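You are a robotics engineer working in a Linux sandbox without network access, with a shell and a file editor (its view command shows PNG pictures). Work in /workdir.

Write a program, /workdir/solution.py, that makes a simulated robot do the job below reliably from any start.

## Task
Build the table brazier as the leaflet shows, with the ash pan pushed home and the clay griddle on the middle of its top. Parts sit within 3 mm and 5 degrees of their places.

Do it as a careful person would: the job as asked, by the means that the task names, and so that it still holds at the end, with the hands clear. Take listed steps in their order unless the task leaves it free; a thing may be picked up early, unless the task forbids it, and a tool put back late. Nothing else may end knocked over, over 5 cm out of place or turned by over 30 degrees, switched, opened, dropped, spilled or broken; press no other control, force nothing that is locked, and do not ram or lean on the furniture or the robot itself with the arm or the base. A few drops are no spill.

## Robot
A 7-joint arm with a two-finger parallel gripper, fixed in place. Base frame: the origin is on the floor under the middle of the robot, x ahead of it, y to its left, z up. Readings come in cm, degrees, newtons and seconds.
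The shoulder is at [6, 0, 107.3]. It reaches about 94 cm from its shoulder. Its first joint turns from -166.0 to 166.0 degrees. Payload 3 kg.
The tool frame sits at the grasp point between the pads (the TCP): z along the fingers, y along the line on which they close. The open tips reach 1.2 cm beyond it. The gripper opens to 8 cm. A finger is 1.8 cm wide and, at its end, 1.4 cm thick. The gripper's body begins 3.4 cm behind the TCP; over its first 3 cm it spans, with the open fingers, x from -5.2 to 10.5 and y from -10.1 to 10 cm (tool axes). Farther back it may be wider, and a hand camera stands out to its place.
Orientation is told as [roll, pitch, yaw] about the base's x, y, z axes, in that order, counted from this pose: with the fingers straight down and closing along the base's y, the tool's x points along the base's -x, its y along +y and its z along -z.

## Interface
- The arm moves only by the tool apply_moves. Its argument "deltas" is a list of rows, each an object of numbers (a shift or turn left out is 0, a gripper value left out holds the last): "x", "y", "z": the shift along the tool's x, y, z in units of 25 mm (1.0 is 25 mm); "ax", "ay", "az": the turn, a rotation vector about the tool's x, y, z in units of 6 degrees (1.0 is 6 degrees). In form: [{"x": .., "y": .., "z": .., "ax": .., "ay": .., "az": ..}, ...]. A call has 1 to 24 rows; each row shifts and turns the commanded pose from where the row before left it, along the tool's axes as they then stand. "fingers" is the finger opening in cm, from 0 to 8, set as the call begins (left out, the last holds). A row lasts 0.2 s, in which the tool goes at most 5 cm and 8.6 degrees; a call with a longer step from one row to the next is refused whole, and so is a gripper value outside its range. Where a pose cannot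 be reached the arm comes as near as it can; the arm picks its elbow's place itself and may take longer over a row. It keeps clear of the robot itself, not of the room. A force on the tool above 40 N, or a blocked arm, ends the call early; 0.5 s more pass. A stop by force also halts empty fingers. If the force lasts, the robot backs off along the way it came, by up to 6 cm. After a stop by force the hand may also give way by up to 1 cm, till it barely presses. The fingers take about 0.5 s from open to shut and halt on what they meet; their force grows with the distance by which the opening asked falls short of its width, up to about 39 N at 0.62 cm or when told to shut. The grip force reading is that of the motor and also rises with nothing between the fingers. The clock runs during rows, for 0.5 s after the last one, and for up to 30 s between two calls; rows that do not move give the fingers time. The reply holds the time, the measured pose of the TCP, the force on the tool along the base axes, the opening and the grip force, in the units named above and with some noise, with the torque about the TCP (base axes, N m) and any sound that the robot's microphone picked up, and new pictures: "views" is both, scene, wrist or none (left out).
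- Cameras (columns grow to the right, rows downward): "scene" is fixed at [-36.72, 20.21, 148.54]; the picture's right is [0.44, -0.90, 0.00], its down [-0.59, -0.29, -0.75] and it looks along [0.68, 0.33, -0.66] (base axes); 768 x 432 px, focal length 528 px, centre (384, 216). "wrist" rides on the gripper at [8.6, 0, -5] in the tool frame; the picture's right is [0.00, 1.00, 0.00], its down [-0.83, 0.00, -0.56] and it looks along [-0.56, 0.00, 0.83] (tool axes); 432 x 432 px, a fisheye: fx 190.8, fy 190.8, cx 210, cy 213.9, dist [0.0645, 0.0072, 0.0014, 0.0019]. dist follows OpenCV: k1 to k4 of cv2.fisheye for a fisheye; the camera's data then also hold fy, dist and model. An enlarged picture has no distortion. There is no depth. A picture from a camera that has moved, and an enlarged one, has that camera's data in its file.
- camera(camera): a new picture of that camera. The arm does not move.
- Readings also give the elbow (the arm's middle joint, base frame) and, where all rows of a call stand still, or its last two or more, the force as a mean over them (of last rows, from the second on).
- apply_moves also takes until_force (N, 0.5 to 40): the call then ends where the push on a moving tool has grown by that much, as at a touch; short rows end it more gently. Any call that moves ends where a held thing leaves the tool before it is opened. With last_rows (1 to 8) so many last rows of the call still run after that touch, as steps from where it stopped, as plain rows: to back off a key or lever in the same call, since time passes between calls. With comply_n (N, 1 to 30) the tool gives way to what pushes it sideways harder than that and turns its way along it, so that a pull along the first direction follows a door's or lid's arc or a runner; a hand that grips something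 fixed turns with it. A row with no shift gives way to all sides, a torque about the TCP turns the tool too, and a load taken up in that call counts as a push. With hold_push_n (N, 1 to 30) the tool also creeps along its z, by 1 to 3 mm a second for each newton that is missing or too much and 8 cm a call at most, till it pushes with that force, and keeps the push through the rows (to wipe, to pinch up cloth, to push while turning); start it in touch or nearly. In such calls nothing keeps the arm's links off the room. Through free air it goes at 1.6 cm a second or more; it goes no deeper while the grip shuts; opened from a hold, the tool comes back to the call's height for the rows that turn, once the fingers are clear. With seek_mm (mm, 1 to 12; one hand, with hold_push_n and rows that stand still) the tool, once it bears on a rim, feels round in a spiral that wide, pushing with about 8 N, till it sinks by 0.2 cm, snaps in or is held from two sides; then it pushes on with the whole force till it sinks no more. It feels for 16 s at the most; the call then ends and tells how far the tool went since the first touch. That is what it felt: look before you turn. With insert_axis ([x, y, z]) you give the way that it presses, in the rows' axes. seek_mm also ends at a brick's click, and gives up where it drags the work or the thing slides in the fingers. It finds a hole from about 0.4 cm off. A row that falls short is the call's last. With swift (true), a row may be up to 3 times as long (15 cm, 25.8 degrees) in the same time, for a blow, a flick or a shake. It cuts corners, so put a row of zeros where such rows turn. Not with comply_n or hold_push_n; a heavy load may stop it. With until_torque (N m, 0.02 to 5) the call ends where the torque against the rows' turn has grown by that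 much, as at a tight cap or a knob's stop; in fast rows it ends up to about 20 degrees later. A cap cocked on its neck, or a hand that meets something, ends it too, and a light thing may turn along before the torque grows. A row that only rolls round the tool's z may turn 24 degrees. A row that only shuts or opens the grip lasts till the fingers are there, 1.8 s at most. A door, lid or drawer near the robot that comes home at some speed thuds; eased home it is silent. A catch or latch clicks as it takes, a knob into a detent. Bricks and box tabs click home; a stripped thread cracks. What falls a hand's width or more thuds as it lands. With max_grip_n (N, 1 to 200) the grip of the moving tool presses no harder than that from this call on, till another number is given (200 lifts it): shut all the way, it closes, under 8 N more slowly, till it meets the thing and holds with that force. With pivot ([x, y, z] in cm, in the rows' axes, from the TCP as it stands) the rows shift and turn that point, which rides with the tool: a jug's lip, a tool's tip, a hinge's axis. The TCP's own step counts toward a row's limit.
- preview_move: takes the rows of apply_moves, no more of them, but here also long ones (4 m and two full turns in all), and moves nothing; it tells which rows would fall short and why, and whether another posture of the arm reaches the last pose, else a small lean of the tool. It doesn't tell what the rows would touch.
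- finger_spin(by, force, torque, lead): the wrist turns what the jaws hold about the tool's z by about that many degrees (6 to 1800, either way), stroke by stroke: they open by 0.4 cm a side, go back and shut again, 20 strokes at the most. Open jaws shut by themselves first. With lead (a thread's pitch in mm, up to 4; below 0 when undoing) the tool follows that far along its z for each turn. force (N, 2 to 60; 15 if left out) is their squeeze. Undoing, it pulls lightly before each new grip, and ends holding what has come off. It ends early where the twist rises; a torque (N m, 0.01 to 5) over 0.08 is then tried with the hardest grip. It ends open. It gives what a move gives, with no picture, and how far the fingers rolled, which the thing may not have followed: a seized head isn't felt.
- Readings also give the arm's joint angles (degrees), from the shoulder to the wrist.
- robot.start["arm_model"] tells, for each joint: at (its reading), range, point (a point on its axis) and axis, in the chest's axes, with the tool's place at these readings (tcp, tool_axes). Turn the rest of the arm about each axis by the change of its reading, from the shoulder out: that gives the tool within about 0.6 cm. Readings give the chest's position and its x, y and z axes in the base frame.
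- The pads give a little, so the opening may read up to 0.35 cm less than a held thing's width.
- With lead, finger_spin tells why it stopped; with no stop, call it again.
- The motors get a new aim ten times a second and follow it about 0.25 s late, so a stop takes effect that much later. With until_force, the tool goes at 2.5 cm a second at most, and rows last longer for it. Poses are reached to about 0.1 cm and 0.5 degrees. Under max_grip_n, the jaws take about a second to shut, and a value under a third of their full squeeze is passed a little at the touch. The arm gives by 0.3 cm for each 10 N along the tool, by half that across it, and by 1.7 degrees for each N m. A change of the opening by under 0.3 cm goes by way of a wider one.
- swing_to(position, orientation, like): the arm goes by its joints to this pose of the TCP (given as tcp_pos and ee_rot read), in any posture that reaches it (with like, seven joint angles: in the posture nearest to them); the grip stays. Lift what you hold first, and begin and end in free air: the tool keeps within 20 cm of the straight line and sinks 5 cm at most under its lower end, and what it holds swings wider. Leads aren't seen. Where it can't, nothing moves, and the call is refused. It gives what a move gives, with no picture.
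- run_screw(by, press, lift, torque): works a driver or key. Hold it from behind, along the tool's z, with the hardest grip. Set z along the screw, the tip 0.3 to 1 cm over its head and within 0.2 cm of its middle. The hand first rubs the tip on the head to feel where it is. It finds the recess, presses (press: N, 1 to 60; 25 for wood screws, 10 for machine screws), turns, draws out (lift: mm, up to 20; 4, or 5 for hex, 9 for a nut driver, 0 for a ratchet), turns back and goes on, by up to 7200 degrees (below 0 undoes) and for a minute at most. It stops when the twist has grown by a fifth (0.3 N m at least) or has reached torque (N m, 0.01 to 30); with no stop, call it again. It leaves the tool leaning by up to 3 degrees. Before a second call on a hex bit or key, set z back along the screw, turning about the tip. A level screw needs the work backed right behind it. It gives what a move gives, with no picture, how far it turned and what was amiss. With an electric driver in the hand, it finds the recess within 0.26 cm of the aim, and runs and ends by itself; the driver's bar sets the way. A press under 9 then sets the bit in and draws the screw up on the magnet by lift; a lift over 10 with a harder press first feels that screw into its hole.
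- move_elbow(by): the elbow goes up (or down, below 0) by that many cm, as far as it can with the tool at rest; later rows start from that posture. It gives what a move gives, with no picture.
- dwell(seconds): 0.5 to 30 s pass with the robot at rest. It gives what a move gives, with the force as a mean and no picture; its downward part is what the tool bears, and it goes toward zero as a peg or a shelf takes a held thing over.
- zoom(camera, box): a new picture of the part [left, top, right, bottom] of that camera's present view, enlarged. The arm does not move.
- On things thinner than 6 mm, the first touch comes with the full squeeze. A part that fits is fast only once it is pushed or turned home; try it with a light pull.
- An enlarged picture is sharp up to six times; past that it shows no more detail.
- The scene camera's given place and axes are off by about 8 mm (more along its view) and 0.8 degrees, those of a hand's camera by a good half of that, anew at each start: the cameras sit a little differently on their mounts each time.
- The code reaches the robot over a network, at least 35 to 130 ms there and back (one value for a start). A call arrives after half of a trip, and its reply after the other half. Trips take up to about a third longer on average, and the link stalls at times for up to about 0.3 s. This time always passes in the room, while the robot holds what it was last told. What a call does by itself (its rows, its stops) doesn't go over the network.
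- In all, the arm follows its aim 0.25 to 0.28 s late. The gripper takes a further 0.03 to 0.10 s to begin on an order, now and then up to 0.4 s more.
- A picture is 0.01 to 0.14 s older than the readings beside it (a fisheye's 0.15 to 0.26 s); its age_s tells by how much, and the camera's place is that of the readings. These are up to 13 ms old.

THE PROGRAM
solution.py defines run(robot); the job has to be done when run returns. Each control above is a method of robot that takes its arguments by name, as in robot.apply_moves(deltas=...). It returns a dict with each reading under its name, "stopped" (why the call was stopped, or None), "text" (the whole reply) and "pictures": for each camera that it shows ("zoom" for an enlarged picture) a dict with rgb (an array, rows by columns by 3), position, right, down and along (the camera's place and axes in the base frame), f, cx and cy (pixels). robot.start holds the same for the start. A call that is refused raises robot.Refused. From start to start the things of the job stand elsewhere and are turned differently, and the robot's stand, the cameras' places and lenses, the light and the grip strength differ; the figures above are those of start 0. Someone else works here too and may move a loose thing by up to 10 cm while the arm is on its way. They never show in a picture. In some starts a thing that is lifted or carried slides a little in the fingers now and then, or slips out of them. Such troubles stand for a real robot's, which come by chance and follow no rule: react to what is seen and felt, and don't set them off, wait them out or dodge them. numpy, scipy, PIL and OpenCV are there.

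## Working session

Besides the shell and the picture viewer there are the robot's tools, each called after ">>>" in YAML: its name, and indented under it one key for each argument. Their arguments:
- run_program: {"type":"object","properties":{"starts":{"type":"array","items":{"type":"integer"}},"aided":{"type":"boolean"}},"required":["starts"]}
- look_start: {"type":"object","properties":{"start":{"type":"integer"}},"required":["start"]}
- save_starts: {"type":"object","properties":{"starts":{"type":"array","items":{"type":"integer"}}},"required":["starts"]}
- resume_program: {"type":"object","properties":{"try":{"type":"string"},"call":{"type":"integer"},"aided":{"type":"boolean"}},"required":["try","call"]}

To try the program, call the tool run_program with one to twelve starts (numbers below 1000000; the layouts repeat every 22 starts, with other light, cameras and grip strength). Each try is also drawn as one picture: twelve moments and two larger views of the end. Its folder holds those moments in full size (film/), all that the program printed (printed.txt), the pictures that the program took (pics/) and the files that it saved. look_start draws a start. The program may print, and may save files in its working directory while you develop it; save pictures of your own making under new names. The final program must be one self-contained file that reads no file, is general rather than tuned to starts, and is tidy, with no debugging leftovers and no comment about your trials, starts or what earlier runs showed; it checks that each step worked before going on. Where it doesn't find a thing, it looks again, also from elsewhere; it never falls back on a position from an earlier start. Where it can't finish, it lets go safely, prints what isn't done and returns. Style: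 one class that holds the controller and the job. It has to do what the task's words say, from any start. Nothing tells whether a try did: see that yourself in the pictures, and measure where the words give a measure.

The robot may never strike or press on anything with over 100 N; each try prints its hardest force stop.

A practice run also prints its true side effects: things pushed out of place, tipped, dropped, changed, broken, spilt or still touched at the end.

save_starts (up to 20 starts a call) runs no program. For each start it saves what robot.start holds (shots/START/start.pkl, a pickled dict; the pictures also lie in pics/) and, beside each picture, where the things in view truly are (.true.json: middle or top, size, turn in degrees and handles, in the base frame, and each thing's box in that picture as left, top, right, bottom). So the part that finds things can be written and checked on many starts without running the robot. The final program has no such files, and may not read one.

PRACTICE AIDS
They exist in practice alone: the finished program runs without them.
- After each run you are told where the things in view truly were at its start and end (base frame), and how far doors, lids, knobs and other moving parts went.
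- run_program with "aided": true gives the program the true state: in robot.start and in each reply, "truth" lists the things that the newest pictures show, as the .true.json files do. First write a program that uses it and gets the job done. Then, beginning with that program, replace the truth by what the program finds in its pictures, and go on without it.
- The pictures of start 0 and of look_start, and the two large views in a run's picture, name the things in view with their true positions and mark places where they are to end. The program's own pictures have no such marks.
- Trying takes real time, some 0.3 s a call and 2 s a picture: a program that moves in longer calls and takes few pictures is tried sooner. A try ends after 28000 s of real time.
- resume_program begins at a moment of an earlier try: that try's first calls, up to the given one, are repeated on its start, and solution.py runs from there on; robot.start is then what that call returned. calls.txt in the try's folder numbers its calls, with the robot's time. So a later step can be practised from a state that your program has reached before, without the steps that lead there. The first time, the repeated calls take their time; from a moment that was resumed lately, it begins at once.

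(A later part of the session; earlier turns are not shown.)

```bash
cd /workdir; cat src/h_move* src/j_plan*
```

```text
# ---------------------------------------------------------------- the job

KIT = ("pot frame", "griddle", "draught wall", "handle wall", "handle wall", "pierced wall", "rack", "grate",
       "ash pan")
TOLERANCES = {"ash pan": 0.22, "griddle": 0.2, "grate": 0.8}      # the grate is dark, and its walls keep it in place
SEARCH_STANCES = (((26, 0, 85), (26, -70, 60), (26, 70, 60)), ((34, 0, 55), (32, -120, 70), (32, 120, 70), (36, 30, 80)))
ROUNDS, PATIENCE = 16, 5                       # tries at a step: in all, and with one and the same mishap
TABLE_GUESS = 74.0
INLAND = 17.0                                  # the front wall, raised at the table's edge, could fall over it


class Builder:
    """Holds the robot and what is known of the table, and does the job."""

    def __init__(self, robot):
        self.robot, self.reply = robot, robot.start
        self.arm = arm_from(robot.start)
        self.bias = np.eye(4)
        self.lenses = {"wrist": np.eye(4), "scene": np.eye(4)}
        self.gains = {"wrist": np.ones(3), "scene": np.ones(3)}
        self.things, self.done, self.attempts, self.ground = [], [], [], []
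        self.base = self.held = self.dropped = None
        self.table = thing("table", shift(0, -99, TABLE_GUESS))

    # ------------------------------------------------------------ moving

    def reading(self):
        pose = shift(*self.reply["tcp_pos"])
        pose[:3, :3] = Rotation.from_euler("xyz", self.reply["ee_rot"], degrees=True).as_matrix()
        return pose @ DOWN

    def tool(self):
        return self.reading() @ self.bias

    def joints(self):
        return np.radians(self.reply["joint angles"])

    def level(self):
        return self.table.pose[2, 3]

    def others(self, *left_out):
        return [item for item in self.things if item is not self.held and all(item is not x for x in left_out)]

    def send(self, poses, **options):
        """Takes the tool through these poses, a row each. Tells whether nothing stopped it."""
        rows = []
        for before, after in zip([self.tool()] + poses, poses):
            step = inverse(before) @ after
            values = np.r_[step[:3, 3] / 2.5, np.degrees(rotation_vector(step)) / 6]
            rows.append(dict(zip(("x", "y", "z", "ax", "ay", "az"), map(float, values))))
        for first in range(0, len(rows), 24):
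            self.reply = self.robot.apply_moves(deltas=rows[first:first + 24], **options)
            if self.reply["stopped"]:
                break
        if self.held:
            item = self.held
            item.pose = self.tool() @ item.in_hand
            if "left the tool" in (self.reply["stopped"] or "") or self.reply["grip_width"] < 0.3 * item.grip.width:
                self.held, self.dropped = None, item
                raise RuntimeError(f"the {item.kind} slipped out of the fingers")
        return not self.reply["stopped"]

    def glide(self, goal, pace=1.5, **options):
        """A straight move at `pace` cm a row."""
        return self.send(between(self.tool(), goal, pace, 4 * pace if pace < 1.5 else 6), **options)

    def step(self, offset, pace=1.5, **options):
        """A straight move by an offset, with no turn."""
        return self.glide(shift(*offset) @ self.tool(), pace, **options)

    def bear(self, poses, force, **options):
        """Takes the tool through these poses while it keeps pressing down with this force."""
        return self.send(poses, hold_push_n=force, insert_axis=(-self.tool()[2, :3]).tolist(), **options)

    def rest(self, rows=1, **options):
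        self.reply = self.robot.apply_moves(deltas=[{"x": 0.0}] * rows, **options)

    def hand_room(self, tool, opening, obstacles):
        """The least gap between the hand and the obstacles or the table, which the fingers may come close to."""
        hand, table = blocks_at(tool, hand_boxes(opening)), blocks_of([self.table])
        body = clearance(hand[:len(HAND)], np.r_[obstacles, table])
        return body if body < -3 else min(body, clearance(hand[len(HAND):], obstacles), clearance(hand[len(HAND):], table) + 0.6)

    def arm_room(self, joints, obstacles, load=None):
        """The least gap between the wrist, with the blocks of its load, and the obstacles or the table."""
        solid = np.r_[obstacles, blocks_of([self.table])]
        return min(clearance(wrist_blocks(self.arm, joints), solid) - 0.5, 4 if load is None else clearance(load, solid))

    def ease(self, chains, openings, obstacles):
        """For chains of tool poses: how well the robot fits in at the worst of each; it does above 0.3."""
        merits = np.full(len(chains), 1.5)
        for n, opening in enumerate(np.broadcast_to(openings, len(chains))):
            for tool in chains[n][::-1]:
                if merits[n] > 0:
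                    merits[n] = min(merits[n], self.hand_room(tool, opening, obstacles))
        stops = [(n, tool) for n in np.flatnonzero(merits > 0) for tool in chains[n]]
        if stops:
            owners, (joints, slack) = [n for n, _ in stops], postures(self.arm, [tool for _, tool in stops])
            np.minimum.at(merits, owners, slack / 12)
            for n, angles in zip(owners, joints):
                if merits[n] > 0:
                    merits[n] = min(merits[n], self.arm_room(angles, obstacles))
        return merits

    def load(self, tool):
        """The blocks of what the hand holds, as it sits there and as it may come to hang."""
        item = self.held
        return item and np.concatenate([blocks_at(tool @ seat, item.part.boxes)
                                        for seat in (item.in_hand, inverse(item.grip.carried))])

    def inland(self, poses):
        """The poses, moved back so that the load does not hang near the table's edge."""
        walked, centre = lengths(poses), carry(inverse(self.tool()), middle(self.held))
        depths = np.array([carry(inverse(self.table.pose) @ pose, centre)[1] for pose in poses])
        back = np.min([INLAND - depths, 2 * walked, 0.6 * (walked[-1] - walked)], 0)
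        return [shift(*max(amount, 0) * self.table.pose[:3, 1]) @ pose for amount, pose in zip(back, poses)]

    def ways(self, goal):
        """Ways to a goal (up, across by the joints, down) as poses and rough joint angles.

        The lowest come first, and before all those that do not tip the load to and fro.
        """
        start = self.tool()
        outer = np.array([self.joints(), postures(self.arm, goal)[0][0]])
        low, high = sorted((start[2, 3], goal[2, 3]))
        rises = sorted(product((0, 1.5, 3, 6, 9, 13, 18, 24), (0, 5)), key=sum)
        heights = [(low, 0)] + [(high + rise, inward) for rise, inward in rises]
        for steady, (top, inward) in product((True, False) if self.held else (False,), heights):
            ends, inner = [start, goal], outer.copy()
            for n, pose in enumerate(ends):
                lift = max(top - pose[2, 3], 0) * Z - inward * outward(self.arm, pose)
                raised = [shift(*share * lift) @ pose for share in (1, 0.75, 0.5, 0.25)]
                angles, slack = postures(self.arm, raised, outer[n])
                if lift.any() and slack.max() > 2:
                    ends[n], inner[n] = raised[np.argmax(slack > 2)], angles[np.argmax(slack > 2)]
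            across = np.linspace(*inner, int(np.degrees(np.ptp(inner, axis=0).max()) / 4) + 3)[1:-1]
            arc = [ends[0], *forward(self.arm, across)[0], ends[1]]
            arc = steadied(arc) if steady else arc
            slope = 1.5 * np.minimum(lengths(arc), lengths(arc[::-1])[::-1])
            arc = [shift(z=np.clip(top - pose[2, 3], 0, most)) @ pose for pose, most in zip(arc, slope)]
            up, down = [start] + between(start, ends[0], 2, 9), between(ends[1], goal, 3, 9)
            poses = up + arc[1:] + down
            joints = np.r_[np.linspace(outer[0], inner[0], len(up)), across, np.linspace(inner[1], outer[1], len(down) + 1)]
            if self.held and self.held.kind == "draught wall":
                yield self.inland(poses), joints
                if top < high + 5:
                    continue
            yield poses, joints

    def route(self, goal):
        """The first way to a goal that keeps clear, or else the least bad one, and its merit."""
        obstacles, best = blocks_of(self.others()), (-9, None)
        for poses, seeds in self.ways(goal):
            joints, slack = postures(self.arm, poses, seeds)
            gaps = [min(self.hand_room(pose, self.reply["grip_width"], obstacles), self.arm_room(angles, obstacles, self.load(pose)))
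                    for pose, angles in zip(poses, joints)]
            wanted = [min(min(gaps[end], 0.6) + aside(pose, poses[end]) / 4 for end in (0, -1)) for pose in poses]
            lacking = np.maximum(np.minimum(wanted, 2) - gaps, 0)
            strained = np.any(slack[3:] < 0) or np.degrees(np.abs(np.diff(joints, axis=0)).max()) > 45
            merit = -lacking.max() - lacking.sum() / 30 - 0.7 * strained
            best = max(best, (merit, poses), key=lambda way: way[0])
            if merit > -0.25:
                break
        return best

    def travel(self, goal, **options):
        merit, poses = self.route(goal)
        if merit < -3:
            raise RuntimeError("there is no free way for the arm")
        if merit < -0.8:
            options["until_force"] = 5
        if not self.send(paced(poses, *((2.5, 6) if self.held else (4, 8))), **options):
            raise RuntimeError(f"the arm was stopped on its way ({self.reply['stopped']})")
        distance, angle = gap(self.tool(), goal)
        if distance > 1.5 or angle > 4:
            raise RuntimeError("the arm did not arrive")

    # ------------------------------------------------------------ planning

    def holds(self, item, poses, grips):
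        """For each pose of an item and each grip, how well the hand comes to it. What was tried before counts less."""
        chains = [[pose @ last for last in (grip.scoop + grip.rise)[-1:]] + approach(grip, pose) for pose in poses for grip in grips]
        merits = self.ease(chains, [grip.opening for grip in grips] * len(poses), blocks_of(self.others(item)))
        for attempt in self.attempts:
            merits -= 0.55 * np.array([np.abs((chain[-1] - attempt) * (5, 5, 5, 1)).max() < 0.8 for chain in chains])
        tall = blocks_of([other for other in self.others(item) if other.kind != "rack"])
        for n, (pose, grip) in enumerate(product(poses, grips)):
            if merits[n] > 0 and grip.scoop:
                raised = blocks_at(pose @ grip.scoop[-1] @ inverse(grip.carried), item.part.boxes)
                merits[n] = min(merits[n], 1 + 3 * clearance(raised, tall))
            elif merits[n] > 0 and grip.feel and abs(pose[2, 1]) < 0.998:      # it lies level once nothing props it up
                merits[n] = min(merits[n], clearance(blocks_at(pose, item.part.boxes), blocks_of(self.others(item))) - 0.5)
        return merits.reshape(len(poses), len(grips))

    def fittings(self, item, places):
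        """The grips on an item, each with one of these places and how well it brings the item there."""
        grips = [Record(**vars(grip), place=place @ twin)
                 for grip in grips_for(item) for place in places for twin in SYMMETRY[item.kind]]
        chains = np.array([[pose @ grip.carried for pose in way_home(item.kind, self.base.pose @ grip.place, grip.short)]
                           for grip in grips])
        _, firsts, alike = np.unique(chains.round(3), axis=0, return_index=True, return_inverse=True)
        merits = self.ease(chains[firsts], [grips[n].release for n in firsts], blocks_of(self.others(item)))
        for grip, merit in zip(grips, merits[alike.ravel()]):
            grip.merit = merit
        return grips

    def best_grip(self, item, grips, need):
        """The best of these grips among those that reach the item where it is, or None."""
        ranked = [(min(merit, grip.merit) + (merit + grip.merit) / 10 - grip.cost
                   - gap(item.pose, self.base.pose @ grip.place)[1] / 900, grip)
                  for grip, merit in zip(grips, self.holds(item, [item.pose], grips)[0]) if merit > need]
        return max(ranked, key=lambda option: option[0])[1] if ranked else None

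    def borne(self, item, pose):
        """Would the table, or the rack or the base if the item rests on that, bear it in this pose?"""
        centre = carry(pose @ inverse(item.pose), middle(item))
        if lowest(blocks_at(pose, item.part.boxes)) > self.level() + 0.6:
            if self.on_base(item):
                return np.abs(carry(inverse(self.base.pose), centre)[:2]).max() < 6
            return any(np.all(np.abs(carry(inverse(rack.pose), centre)[:2]) < (5.8, 4.6 if lies_flat(item) else 9))
                       for rack in self.things if rack.kind == "rack")
        return (cv2.pointPolygonTest(self.ground, tuple(centre[:2]), True) > 3
                or item.fallen and abs(carry(inverse(self.base.pose), centre)[0]) < 42
                and 2 < carry(inverse(self.table.pose), centre)[1] < 12)

    def free(self, item, poses, margin):
        """Those of the poses in which an item is borne and clear of all else."""
        obstacles = blocks_of(self.others(item))
        return [pose for pose in poses
                if self.borne(item, pose) and clearance(blocks_at(pose, item.part.boxes), obstacles) > margin]

    def slide_for(self, item, grips, need, leans):
        """The shortest slide that brings an item within reach of one of the grips: a press and a shift, or None."""
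        obstacles = blocks_of(self.others(item))
        if leans:
            ways, steps = [sign * unit(np.cross(item.pose[:3, 1], Z)) for sign in (1, -1)], np.arange(2, 5.1, 0.5)
            presses = [shove for way in ways for shove in shoves_for(item, way)]
        else:
            ways, steps = [self.base.pose[:3, :3] @ turn(Z, angle)[:3, 0] for angle in range(0, 360, 15)], np.arange(2, 27, 2)
            presses = presses_for(item, outward(self.arm, item.pose), heading(self.base.pose[:3, 0]))
        for press, merit in zip(presses, self.holds(item, [np.eye(4)], presses)[0]):
            press.merit = min(merit, 1) - press.cost if merit > need else -9
        presses = sorted((press for press in presses if press.merit > -9), key=lambda press: -press.merit)[:80]
        margin, best = min(0.8, clearance(blocks_of([item]), obstacles)) - 0.2, (-9, None)
        grips = list({np.array([grip.pose] + grip.rise).tobytes(): grip for grip in grips}.values())
        costs = np.array([grip.cost for grip in grips]) - min(grip.cost for grip in grips)
        for length in steps if presses else ():
            poses = [shift(*length * way) @ item.pose for way in ways]
            kept = [bool(self.free(item, [pose], margin - 0.2 * leans)) for pose in poses]
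            ways, poses = list(compress(ways, kept)), list(compress(poses, kept))
            if not ways or best[0] > 1.2 - length / 20:
                break
            merits = self.holds(item, poses, grips)
            merits = np.where(merits > need, np.minimum(merits, 1.2) - costs / 2, -9).max(1)
            for n in np.argsort(-merits)[:4]:
                if merits[n] - length / 20 > best[0] + 0.01:
                    fitting = [press for press in presses if press.way is None or press.way is ways[n]]
                    chains = [[shift(*part * length * ways[n]) @ press.pose for part in (1, 0.66, 0.33)] for press in fitting]
                    usable = np.flatnonzero(self.ease(chains, 0, obstacles) > need)
                    if len(usable):
                        best = merits[n] - length / 20, (fitting[usable[0]], length * ways[n])
        return best[1]

    def resting_places(self, item):
        """Poses in which an item can be put down: on the table, but a wall on its side in the rack, to lean on its handle."""
        if item.kind == "handle wall":
            leanings = [half @ shift(y=-0.38) @ turn(X, -28) @ turn(Y, -90 * side) @ shift(6.3 * side, 0, -WALL_HEIGHT / 2)
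                        for half in QUARTERS[::2] for side in (1, -1)]
            poses = [rack.pose @ shift(x, y, RACK_FLOOR + 0.2) @ leaning for rack in self.things if rack.kind == "rack"
                     for x in (0, 2.5, -2.5) for y in RACK_GAPS for leaning in leanings]
            return self.free(item, [pose for pose in poses if pose[:3, 1] @ self.table.pose[:3, 1] > 0], 0)
        rest = RESTS[item.kind][0][0]
        return self.free(item, [self.base.pose @ shift(x, y) @ turn(Z, yaw) @ rest for x in range(-40, 51, 3)
                                for y in range(-20, 31, 3) for yaw in range(0, 360, 30)], 1.2)

    def stopover_for(self, item, grips, need):
        """A grip and a pose at which to put an item down, so that one of these grips reaches it; or None."""
        firsts = lifts_for(item)
        firsts = [grip for grip, merit in zip(firsts, self.holds(item, [item.pose], firsts)[0]) if merit > need]
        poses = self.resting_places(item) if firsts else []
        poses.sort(key=lambda pose: np.linalg.norm(pose[:2, 3] - item.pose[:2, 3]) + gap(pose, item.pose)[1] / 20)
        best = None
        for batch in (poses[n:n + 30] for n in range(0, len(poses), 30)):
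            for pose, later in zip(batch, self.holds(item, batch, grips).max(1)):
                if later > (best[0] if best else need):
                    merits = self.holds(item, [pose], firsts)[0]
                    n = np.argmax(np.minimum(merits, 1) - [grip.cost / 2 for grip in firsts] - 9 * (merits < need))
                    if min(later, merits[n]) > (best[0] if best else need):
                        best = min(later, merits[n]), firsts[n], pose
            if best and best[0] > 0.9:
                break
        return best and best[1:]
```

```bash
cd /workdir; cat src/k_handle* src/l_job*
```

```text
    # ------------------------------------------------------------ handling

    def come_to(self, item, grip, views):
        """Brings the hand above its place at an item, and looks once more. Gives the rest of the way."""
        self.travel(approach(grip, item.pose)[0], fingers=float(grip.opening))
        if not self.remeasure(item, views + self.look(points_of(item))):
            raise RuntimeError(f"the {item.kind} is no longer where it was")
        self.attempts.append(item.pose @ grip.pose)
        return approach(grip, item.pose)[1:]

    def take(self, item, grip, views):
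        """Grips an item and lifts it clear."""
        near, goal = self.come_to(item, grip, views)
        free = self.glide(near, until_force=6) and self.step(goal[:3, 3] - self.tool()[:3, 3], 0.4, until_force=5)
        if not free and gap(self.tool(), goal)[0] > 0.35:
            raise RuntimeError(f"the hand met something on the way to the {item.kind}")
        if grip.feel:
            self.glide(goal @ shift(z=grip.feel), 0.1, until_force=3)
        if grip.scoop:
            goal, self.dropped = item.pose @ grip.scoop[-1], item
            self.send(paced([self.tool()] + [item.pose @ pose for pose in grip.scoop], 0.3, 3), until_force=10)
            for opening in np.arange(grip.opening - 1.2, 0.6, -1.2):
                self.rest(fingers=float(opening))
        self.rest(4, fingers=0.0)
        if self.reply["stopped"]:      # a jolt has halted the fingers
            self.rest(4, fingers=0.0)
        if not max(0.3 * grip.width, grip.width - 0.5) < self.reply["grip_width"] < grip.width + 0.3:
            raise RuntimeError(f"the fingers did not get the {item.kind}")
        off = inverse(goal) @ self.tool()
        kept = np.r_[off[:3, 3], rotation_vector(off)] * (1, 0, 1, 0, 1, 0)
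        height = ENTRIES[item.kind] + 1.2 if self.on_base(item) else 3
        rise = [item.pose @ pose for pose in grip.rise]
        unsure = item.fallen or grip.width > 0.5
        become(item, thing(item.kind, item.pose))
        self.held, self.dropped, item.grip, item.source = item, None, grip, self.tool()
        item.in_hand = inverse(grip.carried @ nudge(kept))
        risen = not rise or self.send(paced([self.tool()] + rise, 0.4, 3), until_force=15)
        if not (risen and self.step(height * Z, 0.5, until_force=15)):
            raise RuntimeError(f"the {item.kind} did not come free")
        self.rest(3)
        if item.kind.endswith("wall") and -self.reply.get("mean force", self.reply["ft_force"])[2] > WALL_WEIGHT + 1:
            raise RuntimeError(f"something came up with the {item.kind}")
        if unsure:
            self.sight(over_base=False)

    def on_base(self, item):
        return np.abs(carry(inverse(self.base.pose), middle(item))[:2]).max() < 7.5

    def servo(self, pose, tolerance=0.045):
        """Brings the held item to a pose, correcting until its lowest points are there."""
        item = self.held
        points = item.part.points[item.part.points[:, 2] < item.part.points[:, 2].min() + 0.05]
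        slack = tolerance * np.array([3 if item.kind.endswith("wall") else 1, 1, 3])
        for attempt in range(7):
            error = (carry(inverse(pose) @ item.pose, points) - points).mean(0)
            if gap(pose, item.pose)[1] > 0.35 + 0.05 * attempt:
                self.glide(pose @ inverse(item.in_hand), 0.4, until_force=6)
            elif np.any(np.abs(error) > slack):
                self.step(-pose[:3, :3] @ np.where(np.abs(error) > 0.2, error, 0.65 * error), 0.4, until_force=6)
            else:
                break

    def sweep(self, way):
        """Draws the held wall across the tops of the posts, bearing on them lightly. Tells whether it sank in."""
        item, rim = self.held, self.held.pose[2, 3]
        for _ in range(4):
            self.bear([shift(*length * way) @ self.tool() for length in (0.04, 0.08, 0.12)], 2)
            if item.pose[2, 3] < rim - 0.16:
                return True
        return False

    def enter(self, place):
        """Brings the held item's lower edge in between the posts or over the pins, feeling for the way."""
        item = self.held
        wall, aslant = item.kind.endswith("wall"), item.grip.aslant
        first, enough = 0.4 if aslant else 0.65, 1.4 if wall else 0.42

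        def depth():
            return mouth[2, 3] - item.pose[2, 3]

        for number, offset in enumerate(trials(item.kind)):
            if wall or number < 2 or number % 3 == 0:
                self.sight()
            mouth = shift(z=ENTRIES[item.kind]) @ self.base.pose @ place
            lean = np.clip(slant(item.pose[:3, 2]), HANG, 24) * aslant      # a weak grip lets it sag
            self.servo(shift(z=0.4) @ mouth @ offset @ turn(X, lean))
            self.step((depth() - first) * Z, 0.08, until_force=3)
            if wall and depth() < first - 0.2 and self.sweep(-mouth[:3, 1]) and depth() < first:
                self.step((depth() - first) * Z, 0.08, until_force=3)
            for force in (4, 6, 8) if aslant and depth() > 0.2 else ():
                upright = shift(*item.pose[:3, 3] - mouth[:3, 3] - 0.3 * Z) @ mouth
                poses = [pose @ inverse(item.in_hand) for pose in between(item.pose, upright, 0.1, 1.5)]
                if self.send(poses, until_force=force):
                    break
            for _ in range(3):
                if wall and 0.15 < depth() < enough and not self.step((depth() - enough - 0.2) * Z, 0.15, until_force=4):
                    self.bear([self.tool()] * 4, 4, comply_n=1.5)
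            if depth() > enough:
                return
            self.step(max(depth() + 0.45, 0.8) * Z)
        raise RuntimeError(f"the {item.kind} does not go in")

    def feed(self, place):
        """Brings the held ash pan through the notch and in between the rails, trying to either side if it catches."""
        item = self.held
        self.sight()
        start, _, inside = way_home(item.kind, self.base.pose @ place)

        def short():
            return (inside - item.pose)[:3, 3] @ inside[:3, 1]

        for x in (0, 0, 0.15, -0.15, 0.3, -0.3):
            self.servo(start @ shift(x), 0.06)
            if self.step(short() * inside[:3, 1], 0.3, until_force=5):
                return
            start = inside @ shift(y=-short() - 0.5)
        raise RuntimeError("the ash pan does not go through the notch")

    def sink(self, level):
        """Lowers the held item till it rests. Tells whether it does so at about this height."""
        item, stalls = self.held, 0
        while stalls < 3:
            above = item.pose[2, 3] - level
            if above > 0.7 and not self.step(-(above - 0.45) * Z, 0.4, until_force=6):
                self.rest(4, comply_n=1.5)
            elif not self.step(-(item.pose[2, 3] - level + 0.5) * Z, 0.1, until_force=4) and item.pose[2, 3] < level + 0.35:
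                return True
            stalls += item.pose[2, 3] - level > above - 0.4 or item.pose[2, 3] < level
        return False

    def let_go(self):
        item, self.held = self.held, None
        self.rest(3, fingers=float(item.grip.release))
        back = self.tool() @ shift(z=-(2.2 if item.grip.short else 0.8))
        self.send([back] + between(back, shift(z=5) @ back, 1.5, 6), until_force=10)

    def fit_in(self, place):
        """Brings the held item to its place on the base and lets go."""
        item = self.held
        self.travel(way_home(item.kind, self.base.pose @ place)[0] @ turn(X, HANG * item.grip.aslant) @ inverse(item.in_hand))
        if item.kind == "ash pan":
            self.feed(place)
            place = place @ shift(y=-PAN_SHORT)
        elif item.kind == "griddle":
            self.sight()
            self.servo(shift(z=0.5) @ self.base.pose @ place)
        else:
            self.enter(place)
        level = (self.base.pose @ place)[2, 3]
        if item.grip.short:
            self.step((level + item.grip.short - item.pose[2, 3]) * Z, 0.3, until_force=5)
        rests = not item.grip.short and self.sink(level)
        if not rests and not item.kind.endswith("wall"):
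            raise RuntimeError(f"the {item.kind} does not come to rest where it should")
        self.let_go()
        if item.pose[2, 3] < level + 1:
            item.pose, item.placed = self.base.pose @ place, True
        else:
            self.dropped = item

    def put_down(self, pose):
        """Sets the held item down on the table or on the rack."""
        item = self.held
        self.travel(shift(z=3) @ pose @ inverse(item.in_hand))
        self.sink(pose[2, 3])
        self.let_go()
        become(item, thing(item.kind, pose, item.kind.endswith("wall")))

    def put_back(self):
        """Lowers the held item where it was taken, or else where it is, till it touches, and lets go."""
        item = self.held
        try:
            if self.on_base(item):
                self.step(max(self.level() + PIN_TOP + 0.5 - item.pose[2, 3], 0) * Z, 0.5, until_force=15)
            self.travel(shift(z=4) @ item.source)
            self.servo(shift(z=4) @ item.source @ item.in_hand)
        except RuntimeError as mishap:
            print(mishap)
        if self.held:
            self.step((self.level() - lowest(blocks_of([item])) - 0.3) * Z, 0.3, until_force=4)
            self.let_go()
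            self.dropped = item

    def push_home(self, pan):
        """Pushes the ash pan in with the shut fingers until it stops."""
        home = self.base.pose @ PLACES[pan.kind]
        short = -carry(inverse(home), pan.pose[:3, 3])[1]
        chains = [[shift(z=z) @ home @ shift(y=-y) @ push for y, z in ((short + 1, 3), (short + 1, 0), (0, 0))]
                  for push in pushes()]
        above, start, end = chains[np.argmax(self.ease(chains, 0, blocks_of(self.others(pan))))]
        self.travel(above, fingers=0.0)
        if not self.glide(start, 0.8, until_force=6):
            raise RuntimeError("the hand met something on the way to the ash pan's knob")
        for _ in range(4):
            short = (end - self.tool())[:3, 3] @ home[:3, 1]
            if short < 0.9 or self.step(home[:3, 1] * (short - 0.8), 0.3, until_force=6):
                self.step(home[:3, 1] * 1.3, 0.08, until_force=4)
                break
        pan.pose = home @ shift(y=min(0, (self.tool() - end)[:3, 3] @ home[:3, 1]))
        self.step(-2 * home[:3, 1] + Z)

    def slide(self, item, press, offset, views):
        """Slides an item with the shut fingers, bearing on it or pushing it from the side."""
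        _, goal = self.come_to(item, Record(**{**vars(press), "pose": inverse(item.pose) @ press.pose}), views)
        if not self.glide(shift(z=0.6 * (press.way is None)) @ goal, 0.8, until_force=5):
            raise RuntimeError(f"the hand met something on the way to the {item.kind}")
        if press.way is not None:
            self.step(0.6 * press.way, 0.3, until_force=6)
        elif self.step(-(1.1 + 2.5 * item.fallen) * Z, 0.1, until_force=4) or self.tool()[2, 3] > goal[2, 3] + 0.4:
            raise RuntimeError(f"the fingers did not come to bear on the {item.kind}")
        start = self.tool()
        if press.way is None:
            self.bear([start] * 3, 7)
            self.bear(between(self.tool(), shift(*offset) @ self.tool(), 0.4, 6), 7)
        else:
            self.step(offset, 0.4, until_force=6)
        item.pose = shift(*(self.tool()[:2, 3] - start[:2, 3])) @ item.pose
        if press.way is not None:
            self.step(-0.7 * press.way)
        self.step(4 * Z, 1.0, until_force=10)

    # ------------------------------------------------------------ the job

    def offset(self, item, place):
        """How far an item is from a place; sixteen degrees count for a centimetre."""
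        goals = [thing(item.kind, self.base.pose @ place @ twin) for twin in SYMMETRY[item.kind]]
        return min(max(np.linalg.norm(middle(item) - middle(goal)), gap(goal.pose, item.pose)[1] / 16) for goal in goals)

    def at_home(self, item, place):
        return self.offset(item, place) < TOLERANCES.get(item.kind, 0.3)

    def slides(self, item):
        """The ways in which an item may be slid: pushed lengthwise as it leans (True) or borne on (False)."""
        if not item.kind.endswith("wall"):
            return [False] * (item.kind == "grate" and not self.on_base(item))
        handle_up = item.kind == "handle wall" and item.pose[2, 1] > 0.9
        return [True] * bool(item.fallen and abs(item.pose[2, 1]) < 0.985 and not handle_up) + [False] * bool(lies_flat(item))

    def advance(self, item, place, views):
        """Takes an item to its place, or else to where it can be taken from."""
        if item.kind == "ash pan" and item.placed:
            return self.push_home(item)
        goals = [place]
        if item.kind == "handle wall" and lies(item) and place is WALL_PLACES["right"]:
            goals.append(WALL_PLACES["left"])
        options = [self.fittings(item, [goal]) for goal in goals]
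        for need, sideways in ((0.7, False), (0.3, False), (0.3, True), (0.1, True))[item.fallen:]:
            usable = [[grip for grip in grips if grip.merit > need and (sideways or grip.feel or not grip.short)] for grips in options]
            for grips in filter(None, usable):
                grip = self.best_grip(item, grips, need)
                if grip:
                    self.take(item, grip, views)
                    return self.fit_in(grip.place)
            grips = sum(usable, [])
            for leans in self.slides(item) if grips else ():
                slide = self.slide_for(item, grips, need, leans)
                if slide:
                    return self.slide(item, *slide, views)
            stopover = grips and self.stopover_for(item, grips, need)
            if stopover:
                self.take(item, stopover[0], views)
                return self.put_down(stopover[1])
        for need, leans in product((0.5, 0.1), self.slides(item)):
            slide = lifts_for(item) and self.slide_for(item, lifts_for(item), need, leans)
            if slide:
                return self.slide(item, *slide, views)
        raise RuntimeError(f"the hand cannot get at the {item.kind}")

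    def choose(self, kind):
        """The item of this kind to work on next: one that is begun, else the one that is easiest to take."""
        def waiting():
            return [item for item in self.things if item.kind == kind]

        def trouble(item):
            merit = self.holds(item, [item.pose], grips_for(item)).max()
            return 2 * lies(item) - 4 * item.placed - np.clip(merit, -0.5, 1)

        if not waiting():
            self.survey([])
        if not waiting():
            raise RuntimeError(f"the {kind} is nowhere to be seen")
        return min(waiting(), key=trouble)

    def recover(self):
        """Frees the hand after a mishap."""
        try:
            if self.held:
                self.put_back()
            else:
                self.step(4 * Z, 0.8, until_force=10, fingers=min(8.0, self.reply["grip_width"] + 1.5))
        except (RuntimeError, self.robot.Refused) as mishap:
            print(mishap)

    def work_on(self, kind, place):
        """Looks at a part of this kind and takes it a step nearer to its place. Tells whether it sits there already."""
        if self.dropped:
            self.find_again()
        item = self.choose(kind)
        views = self.locate(item, place)
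        self.ground = footprint(self.ground, self.things)
        if not self.at_home(item, place):
            self.advance(item, place, views)
            return False
        self.base.part, self.things = joined(self.base.part, item.part, place), self.others(item)
        self.done.append(kind)
        return True

    def take_stock(self):
        self.survey(self.calibrate())
        self.ground = footprint([], self.things)
        return True

    def persist(self, work, *details):
        """Repeats a piece of work till it tells of success, or the same mishap keeps coming. Tells which it was."""
        mishaps = []
        for _ in range(ROUNDS):
            try:
                if work(*details):
                    return True
            except (RuntimeError, self.robot.Refused) as mishap:
                print(mishap)
                mishaps.append(str(mishap))
                self.recover()
                if mishaps.count(mishaps[-1]) == PATIENCE:
                    break
        return False

    def build(self):
        if not (self.persist(self.take_stock) and all(self.persist(self.work_on, *step) for step in STEPS)):
            print("Not done:", ", ".join(kind for kind, _ in STEPS[len(self.done):]))


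def run(robot):
    Builder(robot).build()
```

```bash
cd /workdir; cat src/i_look*
```

```text
    # ------------------------------------------------------------ looking

    def view_of(self, picture, name):
        seat = shift(*picture["position"])
        seat[:3, :3] = Rotation.from_matrix(np.c_[picture["right"], picture["down"], picture["along"]]).as_matrix()
        if name == "wrist":
            self.bias = inverse(self.reading()) @ seat @ inverse(CAMERA_MOUNT)
        boxes = hand_boxes(self.reply["grip_width"])
        rgb = cv2.GaussianBlur((picture["rgb"] * self.gains[name]).astype(np.float32), (0, 0), 0.7)
        return Record(rgb=rgb, name=name, seat=seat, f=picture["f"], cx=picture["cx"], cy=picture["cy"], dist=picture.get("dist"),
                      cone=np.cos(np.radians(61)), camera=seat @ self.lenses[name],
                      hand=(self.tool(), np.delete(boxes, [3, 4], 0) if name == "wrist" else boxes))

    def first_view(self, name):
        return self.view_of(self.robot.start["pictures"][name], name)

    def balance(self, view, patch):
        """Takes out a camera's colour cast by a grey patch, whose pose is given."""
        points = carry(inverse(view.camera) @ patch, list(product(np.linspace(-1, 1, 9), np.linspace(-4, 4, 17), [0])))
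        logs = np.median(np.log(sample(view.rgb, project(view, points)[None])[0] + 6), 0)
        self.gains[view.name] *= np.exp(np.clip(NEUTRAL - logs + logs[1], -0.15, 0.15))

    def enlarge(self, view, points):
        """An enlargement round these points, as a list of one view or none."""
        local = carry(inverse(view.camera), points)
        pixels = project(view, local)
        pixels = pixels[in_picture(view, local, pixels, 0)]
        if len(pixels) < 2:
            return []
        size = np.array(view.rgb.shape[1::-1])
        half = np.clip(np.ptp(pixels, axis=0).max() / 2 + 10, 36, 160)
        centre = np.clip((pixels.min(0) + pixels.max(0)) / 2, half, size - half)
        box = [int(value) for value in np.r_[centre - half, centre + half]]
        return [self.view_of(self.robot.zoom(camera=view.name, box=box)["pictures"]["zoom"], view.name)]

    def look(self, *targets):
        """The hand camera's view, and an enlargement of each set of points."""
        self.rest(views="wrist")
        view = self.view_of(self.reply["pictures"]["wrist"], "wrist")
        return [view] + [close for points in targets for close in self.enlarge(view, points)]

    def stance(self, target, distance, azimuth, elevation):
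        """The tool pose from which the hand camera sees a point well clear of the fingers."""
        bearing = heading(target - self.arm.points[0]) + azimuth
        return (shift(*target) @ turn(Z, bearing) @ turn(Y, elevation - 65) @ DOWN @ turn(Y, -25)
                @ shift(z=-distance) @ turn(Y, 25) @ shift(*-CAMERA_MOUNT[:3, 3]))

    def look_round(self, target, stances, *targets):
        """Views of a point from those of the stances that the arm can take."""
        views = []
        for stance in stances:
            pose = self.stance(target, *stance)
            if self.ease([[pose]], 8, blocks_of(self.others()))[0] > 0.7:
                self.travel(pose)
                views += self.look(*targets)
        return views

    def find_base(self):
        scene = self.robot.start["pictures"]["scene"]
        aim = scene["position"] + np.multiply(scene["along"], (TABLE_GUESS - scene["position"][2]) / scene["along"][2])
        shoulder, first = shift(*self.arm.points[0]), self.first_view("wrist")
        self.balance(first, first.seat @ inverse(CAMERA_MOUNT) @ shift(2.3, 0, -5) @ turn(Y, 90))      # the hand's own body
        for swing, radius in ((0, 50), (-25, 55), (25, 45), (-55, 50), (55, 50)):
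            self.travel(shoulder @ turn(Z, heading(aim - shoulder[:3, 3]) + swing) @ shift(radius, 0, 5) @ DOWN, fingers=8.0)
            views = self.look()
            base = search(views, "base", np.r_[self.tool()[:2, 3], TABLE_GUESS], 28, [])
            if base and base.score > SURE["base"]:
                return base, views
        raise RuntimeError("the base is nowhere to be seen")

    def calibrate(self):
        """Measures the base, and with it how the cameras sit. Gives the views that it took."""
        self.base, views = self.find_base()
        base = self.base
        for view in views[0], self.first_view("scene"):
            self.balance(view, base.pose @ shift(z=FLOOR))
        leaflet = thing("leaflet", base.pose @ LEAFLET)
        self.things = [base, leaflet]
        stances = ((23, 80, 62), (22, 0, 85), (26, 0, 48), (23, -80, 62))
        views += self.look_round(carry(base.pose, (0, 0, 7)), stances, points_of(base))
        base.pose, lens = fit(views[1:], base.part, base.pose, (2, 2, 2, 0, 0, 10), ROUGH + FINE, [],
                              lens_freedom=(0.5, 0.5, 0.5, 1, 1, 1))
        self.lenses["wrist"] = lens
        for view in views:
            view.camera = view.seat @ lens
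        if support(views[1:], base.part, base.pose, [])[0] < SURE["base"]:
            raise RuntimeError("the base could not be measured")
        self.table = table_edge([view for view in views[1:] if view.dist is not None], base, screens_of([base]))
        leaflet.pose, _ = fit(views, leaflet.part, base.pose @ LEAFLET, (2, 2, 0.1, 3, 0.1, 3), (2.5, 2) + ROUGH,
                              screens_of([base]))
        return views

    def missing(self):
        kinds = list(KIT)
        for kind in self.done + [item.kind for item in self.things]:
            if kind in kinds:
                kinds.remove(kind)
        return kinds

    def spot(self, views, centre, radius, strictness):
        """Adds those of the missing parts that the views show."""
        wide = [view for view in views if view.dist is not None]
        for kind in self.missing():
            item = search(wide, kind, centre, radius, self.others())
            if item and item.score > strictness * convincing(item):
                self.things.append(item)

    def survey(self, views):
        """Looks over the table until the whole kit is found."""
        rounds = ((((20, 2), (30, -45, 75)), ((32, 8), (34, 0, 60)), ((20, 4), (31, 45, 68))),
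                  (((-20, 3), (32, 0, 75)), ((18, -3), (26, 0, 88)), ((36, 0), (30, -30, 72)), ((22, 12), (30, 20, 65))),
                  (((-22, 8), (28, 40, 65)), ((0, 12), (27, -60, 75)), ((20, -4), (27, -70, 60)), ((38, 0), (28, 40, 65))))
        for spots, strictness in zip(rounds, (1, 0.9, 0.7)):
            if self.missing():
                for (x, y), stance in spots:
                    views = views + self.look_round(carry(self.base.pose, (x, y, 0)), [stance])
                self.spot(views, carry(self.base.pose, (10, 3, 0)), 45, strictness)

    def viewpoint(self, item, tried):
        """The stance that shows most of an item, and from a side that was not yet tried."""
        target, points = middle(item), points_of(item)[::7]
        options = [self.stance(target, distance, azimuth, elevation) for distance in (20, 26)
                   for azimuth in range(-90, 91, 30) for elevation in (45, 60, 75)]
        merits = np.minimum(self.ease([[pose] for pose in options], 8, blocks_of(self.others())), 1.4)
        for n, pose in enumerate(options):
            eye = carry(pose, CAMERA_MOUNT[:3, 3])
            seen = 1 - hidden(points, eye, screens_of(self.others(item))).mean()
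            fresh = min([np.linalg.norm(unit(eye - target) - unit(old - target)) for old in tried] + [0.6])
            facing = min(abs(unit(eye - target) @ item.pose[:3, 1]), 0.4) if item.kind.endswith("wall") else 0
            merits[n] += 3 * (seen + fresh + facing) - np.linalg.norm(eye - target) / 20 - 9 * (merits[n] < 0.6)
        return options[int(np.argmax(merits))]

    def remeasure(self, item, views, radius=0):
        """Corrects an item's pose from fresh views, searching this far round it too. Tells whether it was found."""
        others = self.others(item)
        screens, guesses = screens_of(others), [item]
        if item.kind == "grate" and not item.placed:
            guesses += [thing(item.kind, item.pose @ slot, item.fallen) for slot in NEXT_SLOTS[1:]]
        if radius:
            guesses += filter(None, [search(views, item.kind, np.r_[middle(item)[:2], self.level()], radius, others)])
        fits = [settled(views, guess, ROUGH[2:] + FINE[3:], screens) for guess in guesses]
        fits[0] = rocked(views, fits[0], screens)
        found = max(fits, key=lambda fitted: fitted.score + 0.04 * (fitted is fits[0]))
        latest = settled([view for view in views if np.array_equal(view.seat, views[-1].seat)], found, (), screens)
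        faint = 0.4 if item.kind == "pierced wall" and not item.fallen else 0.8
        if found.score < convincing(found) or latest.count > 40 and latest.score < faint * convincing(found):
            return False
        become(item, found)
        return True

    def locate(self, item, place):
        """Looks at an item and corrects its pose. Gives the views.

        What has fallen, or was put on the base and seems out of place, is looked at from a second side.
        """
        views, tried = [], []
        for _ in range(4):
            before = middle(item)
            self.travel(self.viewpoint(item, tried))
            views += self.look(points_of(item))
            tried.append(views[-1].camera[:3, 3])
            if item.placed:
                self.follow_base(views)
            if item.fallen and len(tried) < 2:
                continue
            if not self.remeasure(item, views, 0 if item.placed and len(tried) < 2 else 14):
                views = views[-2:]
            elif np.linalg.norm(middle(item) - before) > 4:
                tried = []
            elif len(tried) > 1 or not item.placed or self.offset(item, place) > 1.5 or self.at_home(item, place):
                for other in filter(lies, self.others(item)):
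                    if np.linalg.norm(middle(other) - middle(item)) < 15:
                        self.remeasure(other, views)
                return views
        self.dropped = item
        raise RuntimeError(f"the {item.kind} is not where it was")

    def find_again(self):
        """Looks round for the item that has fallen or is lost, however it may lie now, and at what it may have moved."""
        item, self.dropped = self.dropped, None
        self.things, views = self.others(item), []
        centre = np.r_[middle(item)[:2], self.level()]
        for stances, radius in zip(SEARCH_STANCES, (14, 24)):
            views += self.look_round(centre + 5 * Z, stances)
            self.follow_base(views)
            others = self.others()
            found = [search(views, item.kind, centre, radius, others), search_fallen(views, item.kind, centre, radius, others)]
            for place in (place for kind, place in STEPS[len(self.done):][:2] if kind == item.kind):
                pose = self.base.pose @ place @ shift(y=-PAN_SHORT * (item.kind == "ash pan"))
                found.append(settled(views, thing(item.kind, pose, placed=True), ROUGH[1:] + FINE[3:], screens_of(others)))
            found = [fitted for fitted in found if fitted and lowest(blocks_of([fitted])) > self.level() - 1]
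            best = max(found, key=lambda fitted: fitted.score - 0.05 * fitted.fallen, default=None)
            if best and best.score > convincing(best) + 0.1 * (radius < 20):
                self.things.append(best)
                break
        for other in self.others(self.base, best):
            if np.linalg.norm(middle(other) - centre) < 24 and other.kind in KIT:
                self.remeasure(other, views)

    def from_afar(self, item):
        """The fixed camera's view of an item, trued up on the base, as a list of one view or none."""
        base = self.base
        points = np.r_[points_of(item), points_of(base)]
        views = self.enlarge(self.first_view("scene"), np.r_[points + 2 * Z, points - 2 * Z])
        views = [view for view in views if true_up(view, base, screens_of(self.things, base))]
        for view in views:
            self.lenses["scene"] = inverse(view.seat) @ view.camera
        return views

    def follow_base(self, views):
        """Corrects the pose of the base, and of all that is built on it."""
        base, screens = self.base, screens_of(self.things, self.base)
        latest = [view for view in views if view.dist is not None][-1:]
        pose, _ = fit(views, base.part, base.pose, (0.3, 0.3, 0.03, 0, 0, 1), ROUGH[3:] + FINE[3:], screens)
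        share, count = support(latest, base.part, pose, screens)
        if share < 0.4 and count > 150:
            rough = [fit(latest, base.part, base.pose @ shift(x, y), FLAT, (2.5, 2) + ROUGH + FINE[4:], screens)[0]
                     for x, y in product(np.arange(-9, 10, 3), repeat=2)]
            shares = [support(latest, base.part, guess, screens)[0] for guess in rough]
            if max(shares) > max(share + 0.15, 0.45):
                pose = rough[np.argmax(shares)]
        moved = pose @ inverse(base.pose)
        for item in self.things:
            if item.placed or item is base:
                item.pose = moved @ item.pose

    def sight(self, over_base=True):
        """Measures how the held item sits in the fingers, and the base in the same pictures."""
        item, tool = self.held, self.tool()
        posts = points_of(self.base)[self.base.part.points[:, 2] > POST_TOP - 0.2]
        views = self.look(np.r_[points_of(item), posts]) if over_base else self.look()
        tool = self.tool()
        item.pose = tool @ item.in_hand
        if over_base:
            self.follow_base(views)
            views += self.from_afar(item)
        item.pose = in_fingers(views, item, tool @ shift(z=PAD), screens_of(self.things, item))
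        item.in_hand = inverse(tool) @ item.pose
        return views
```

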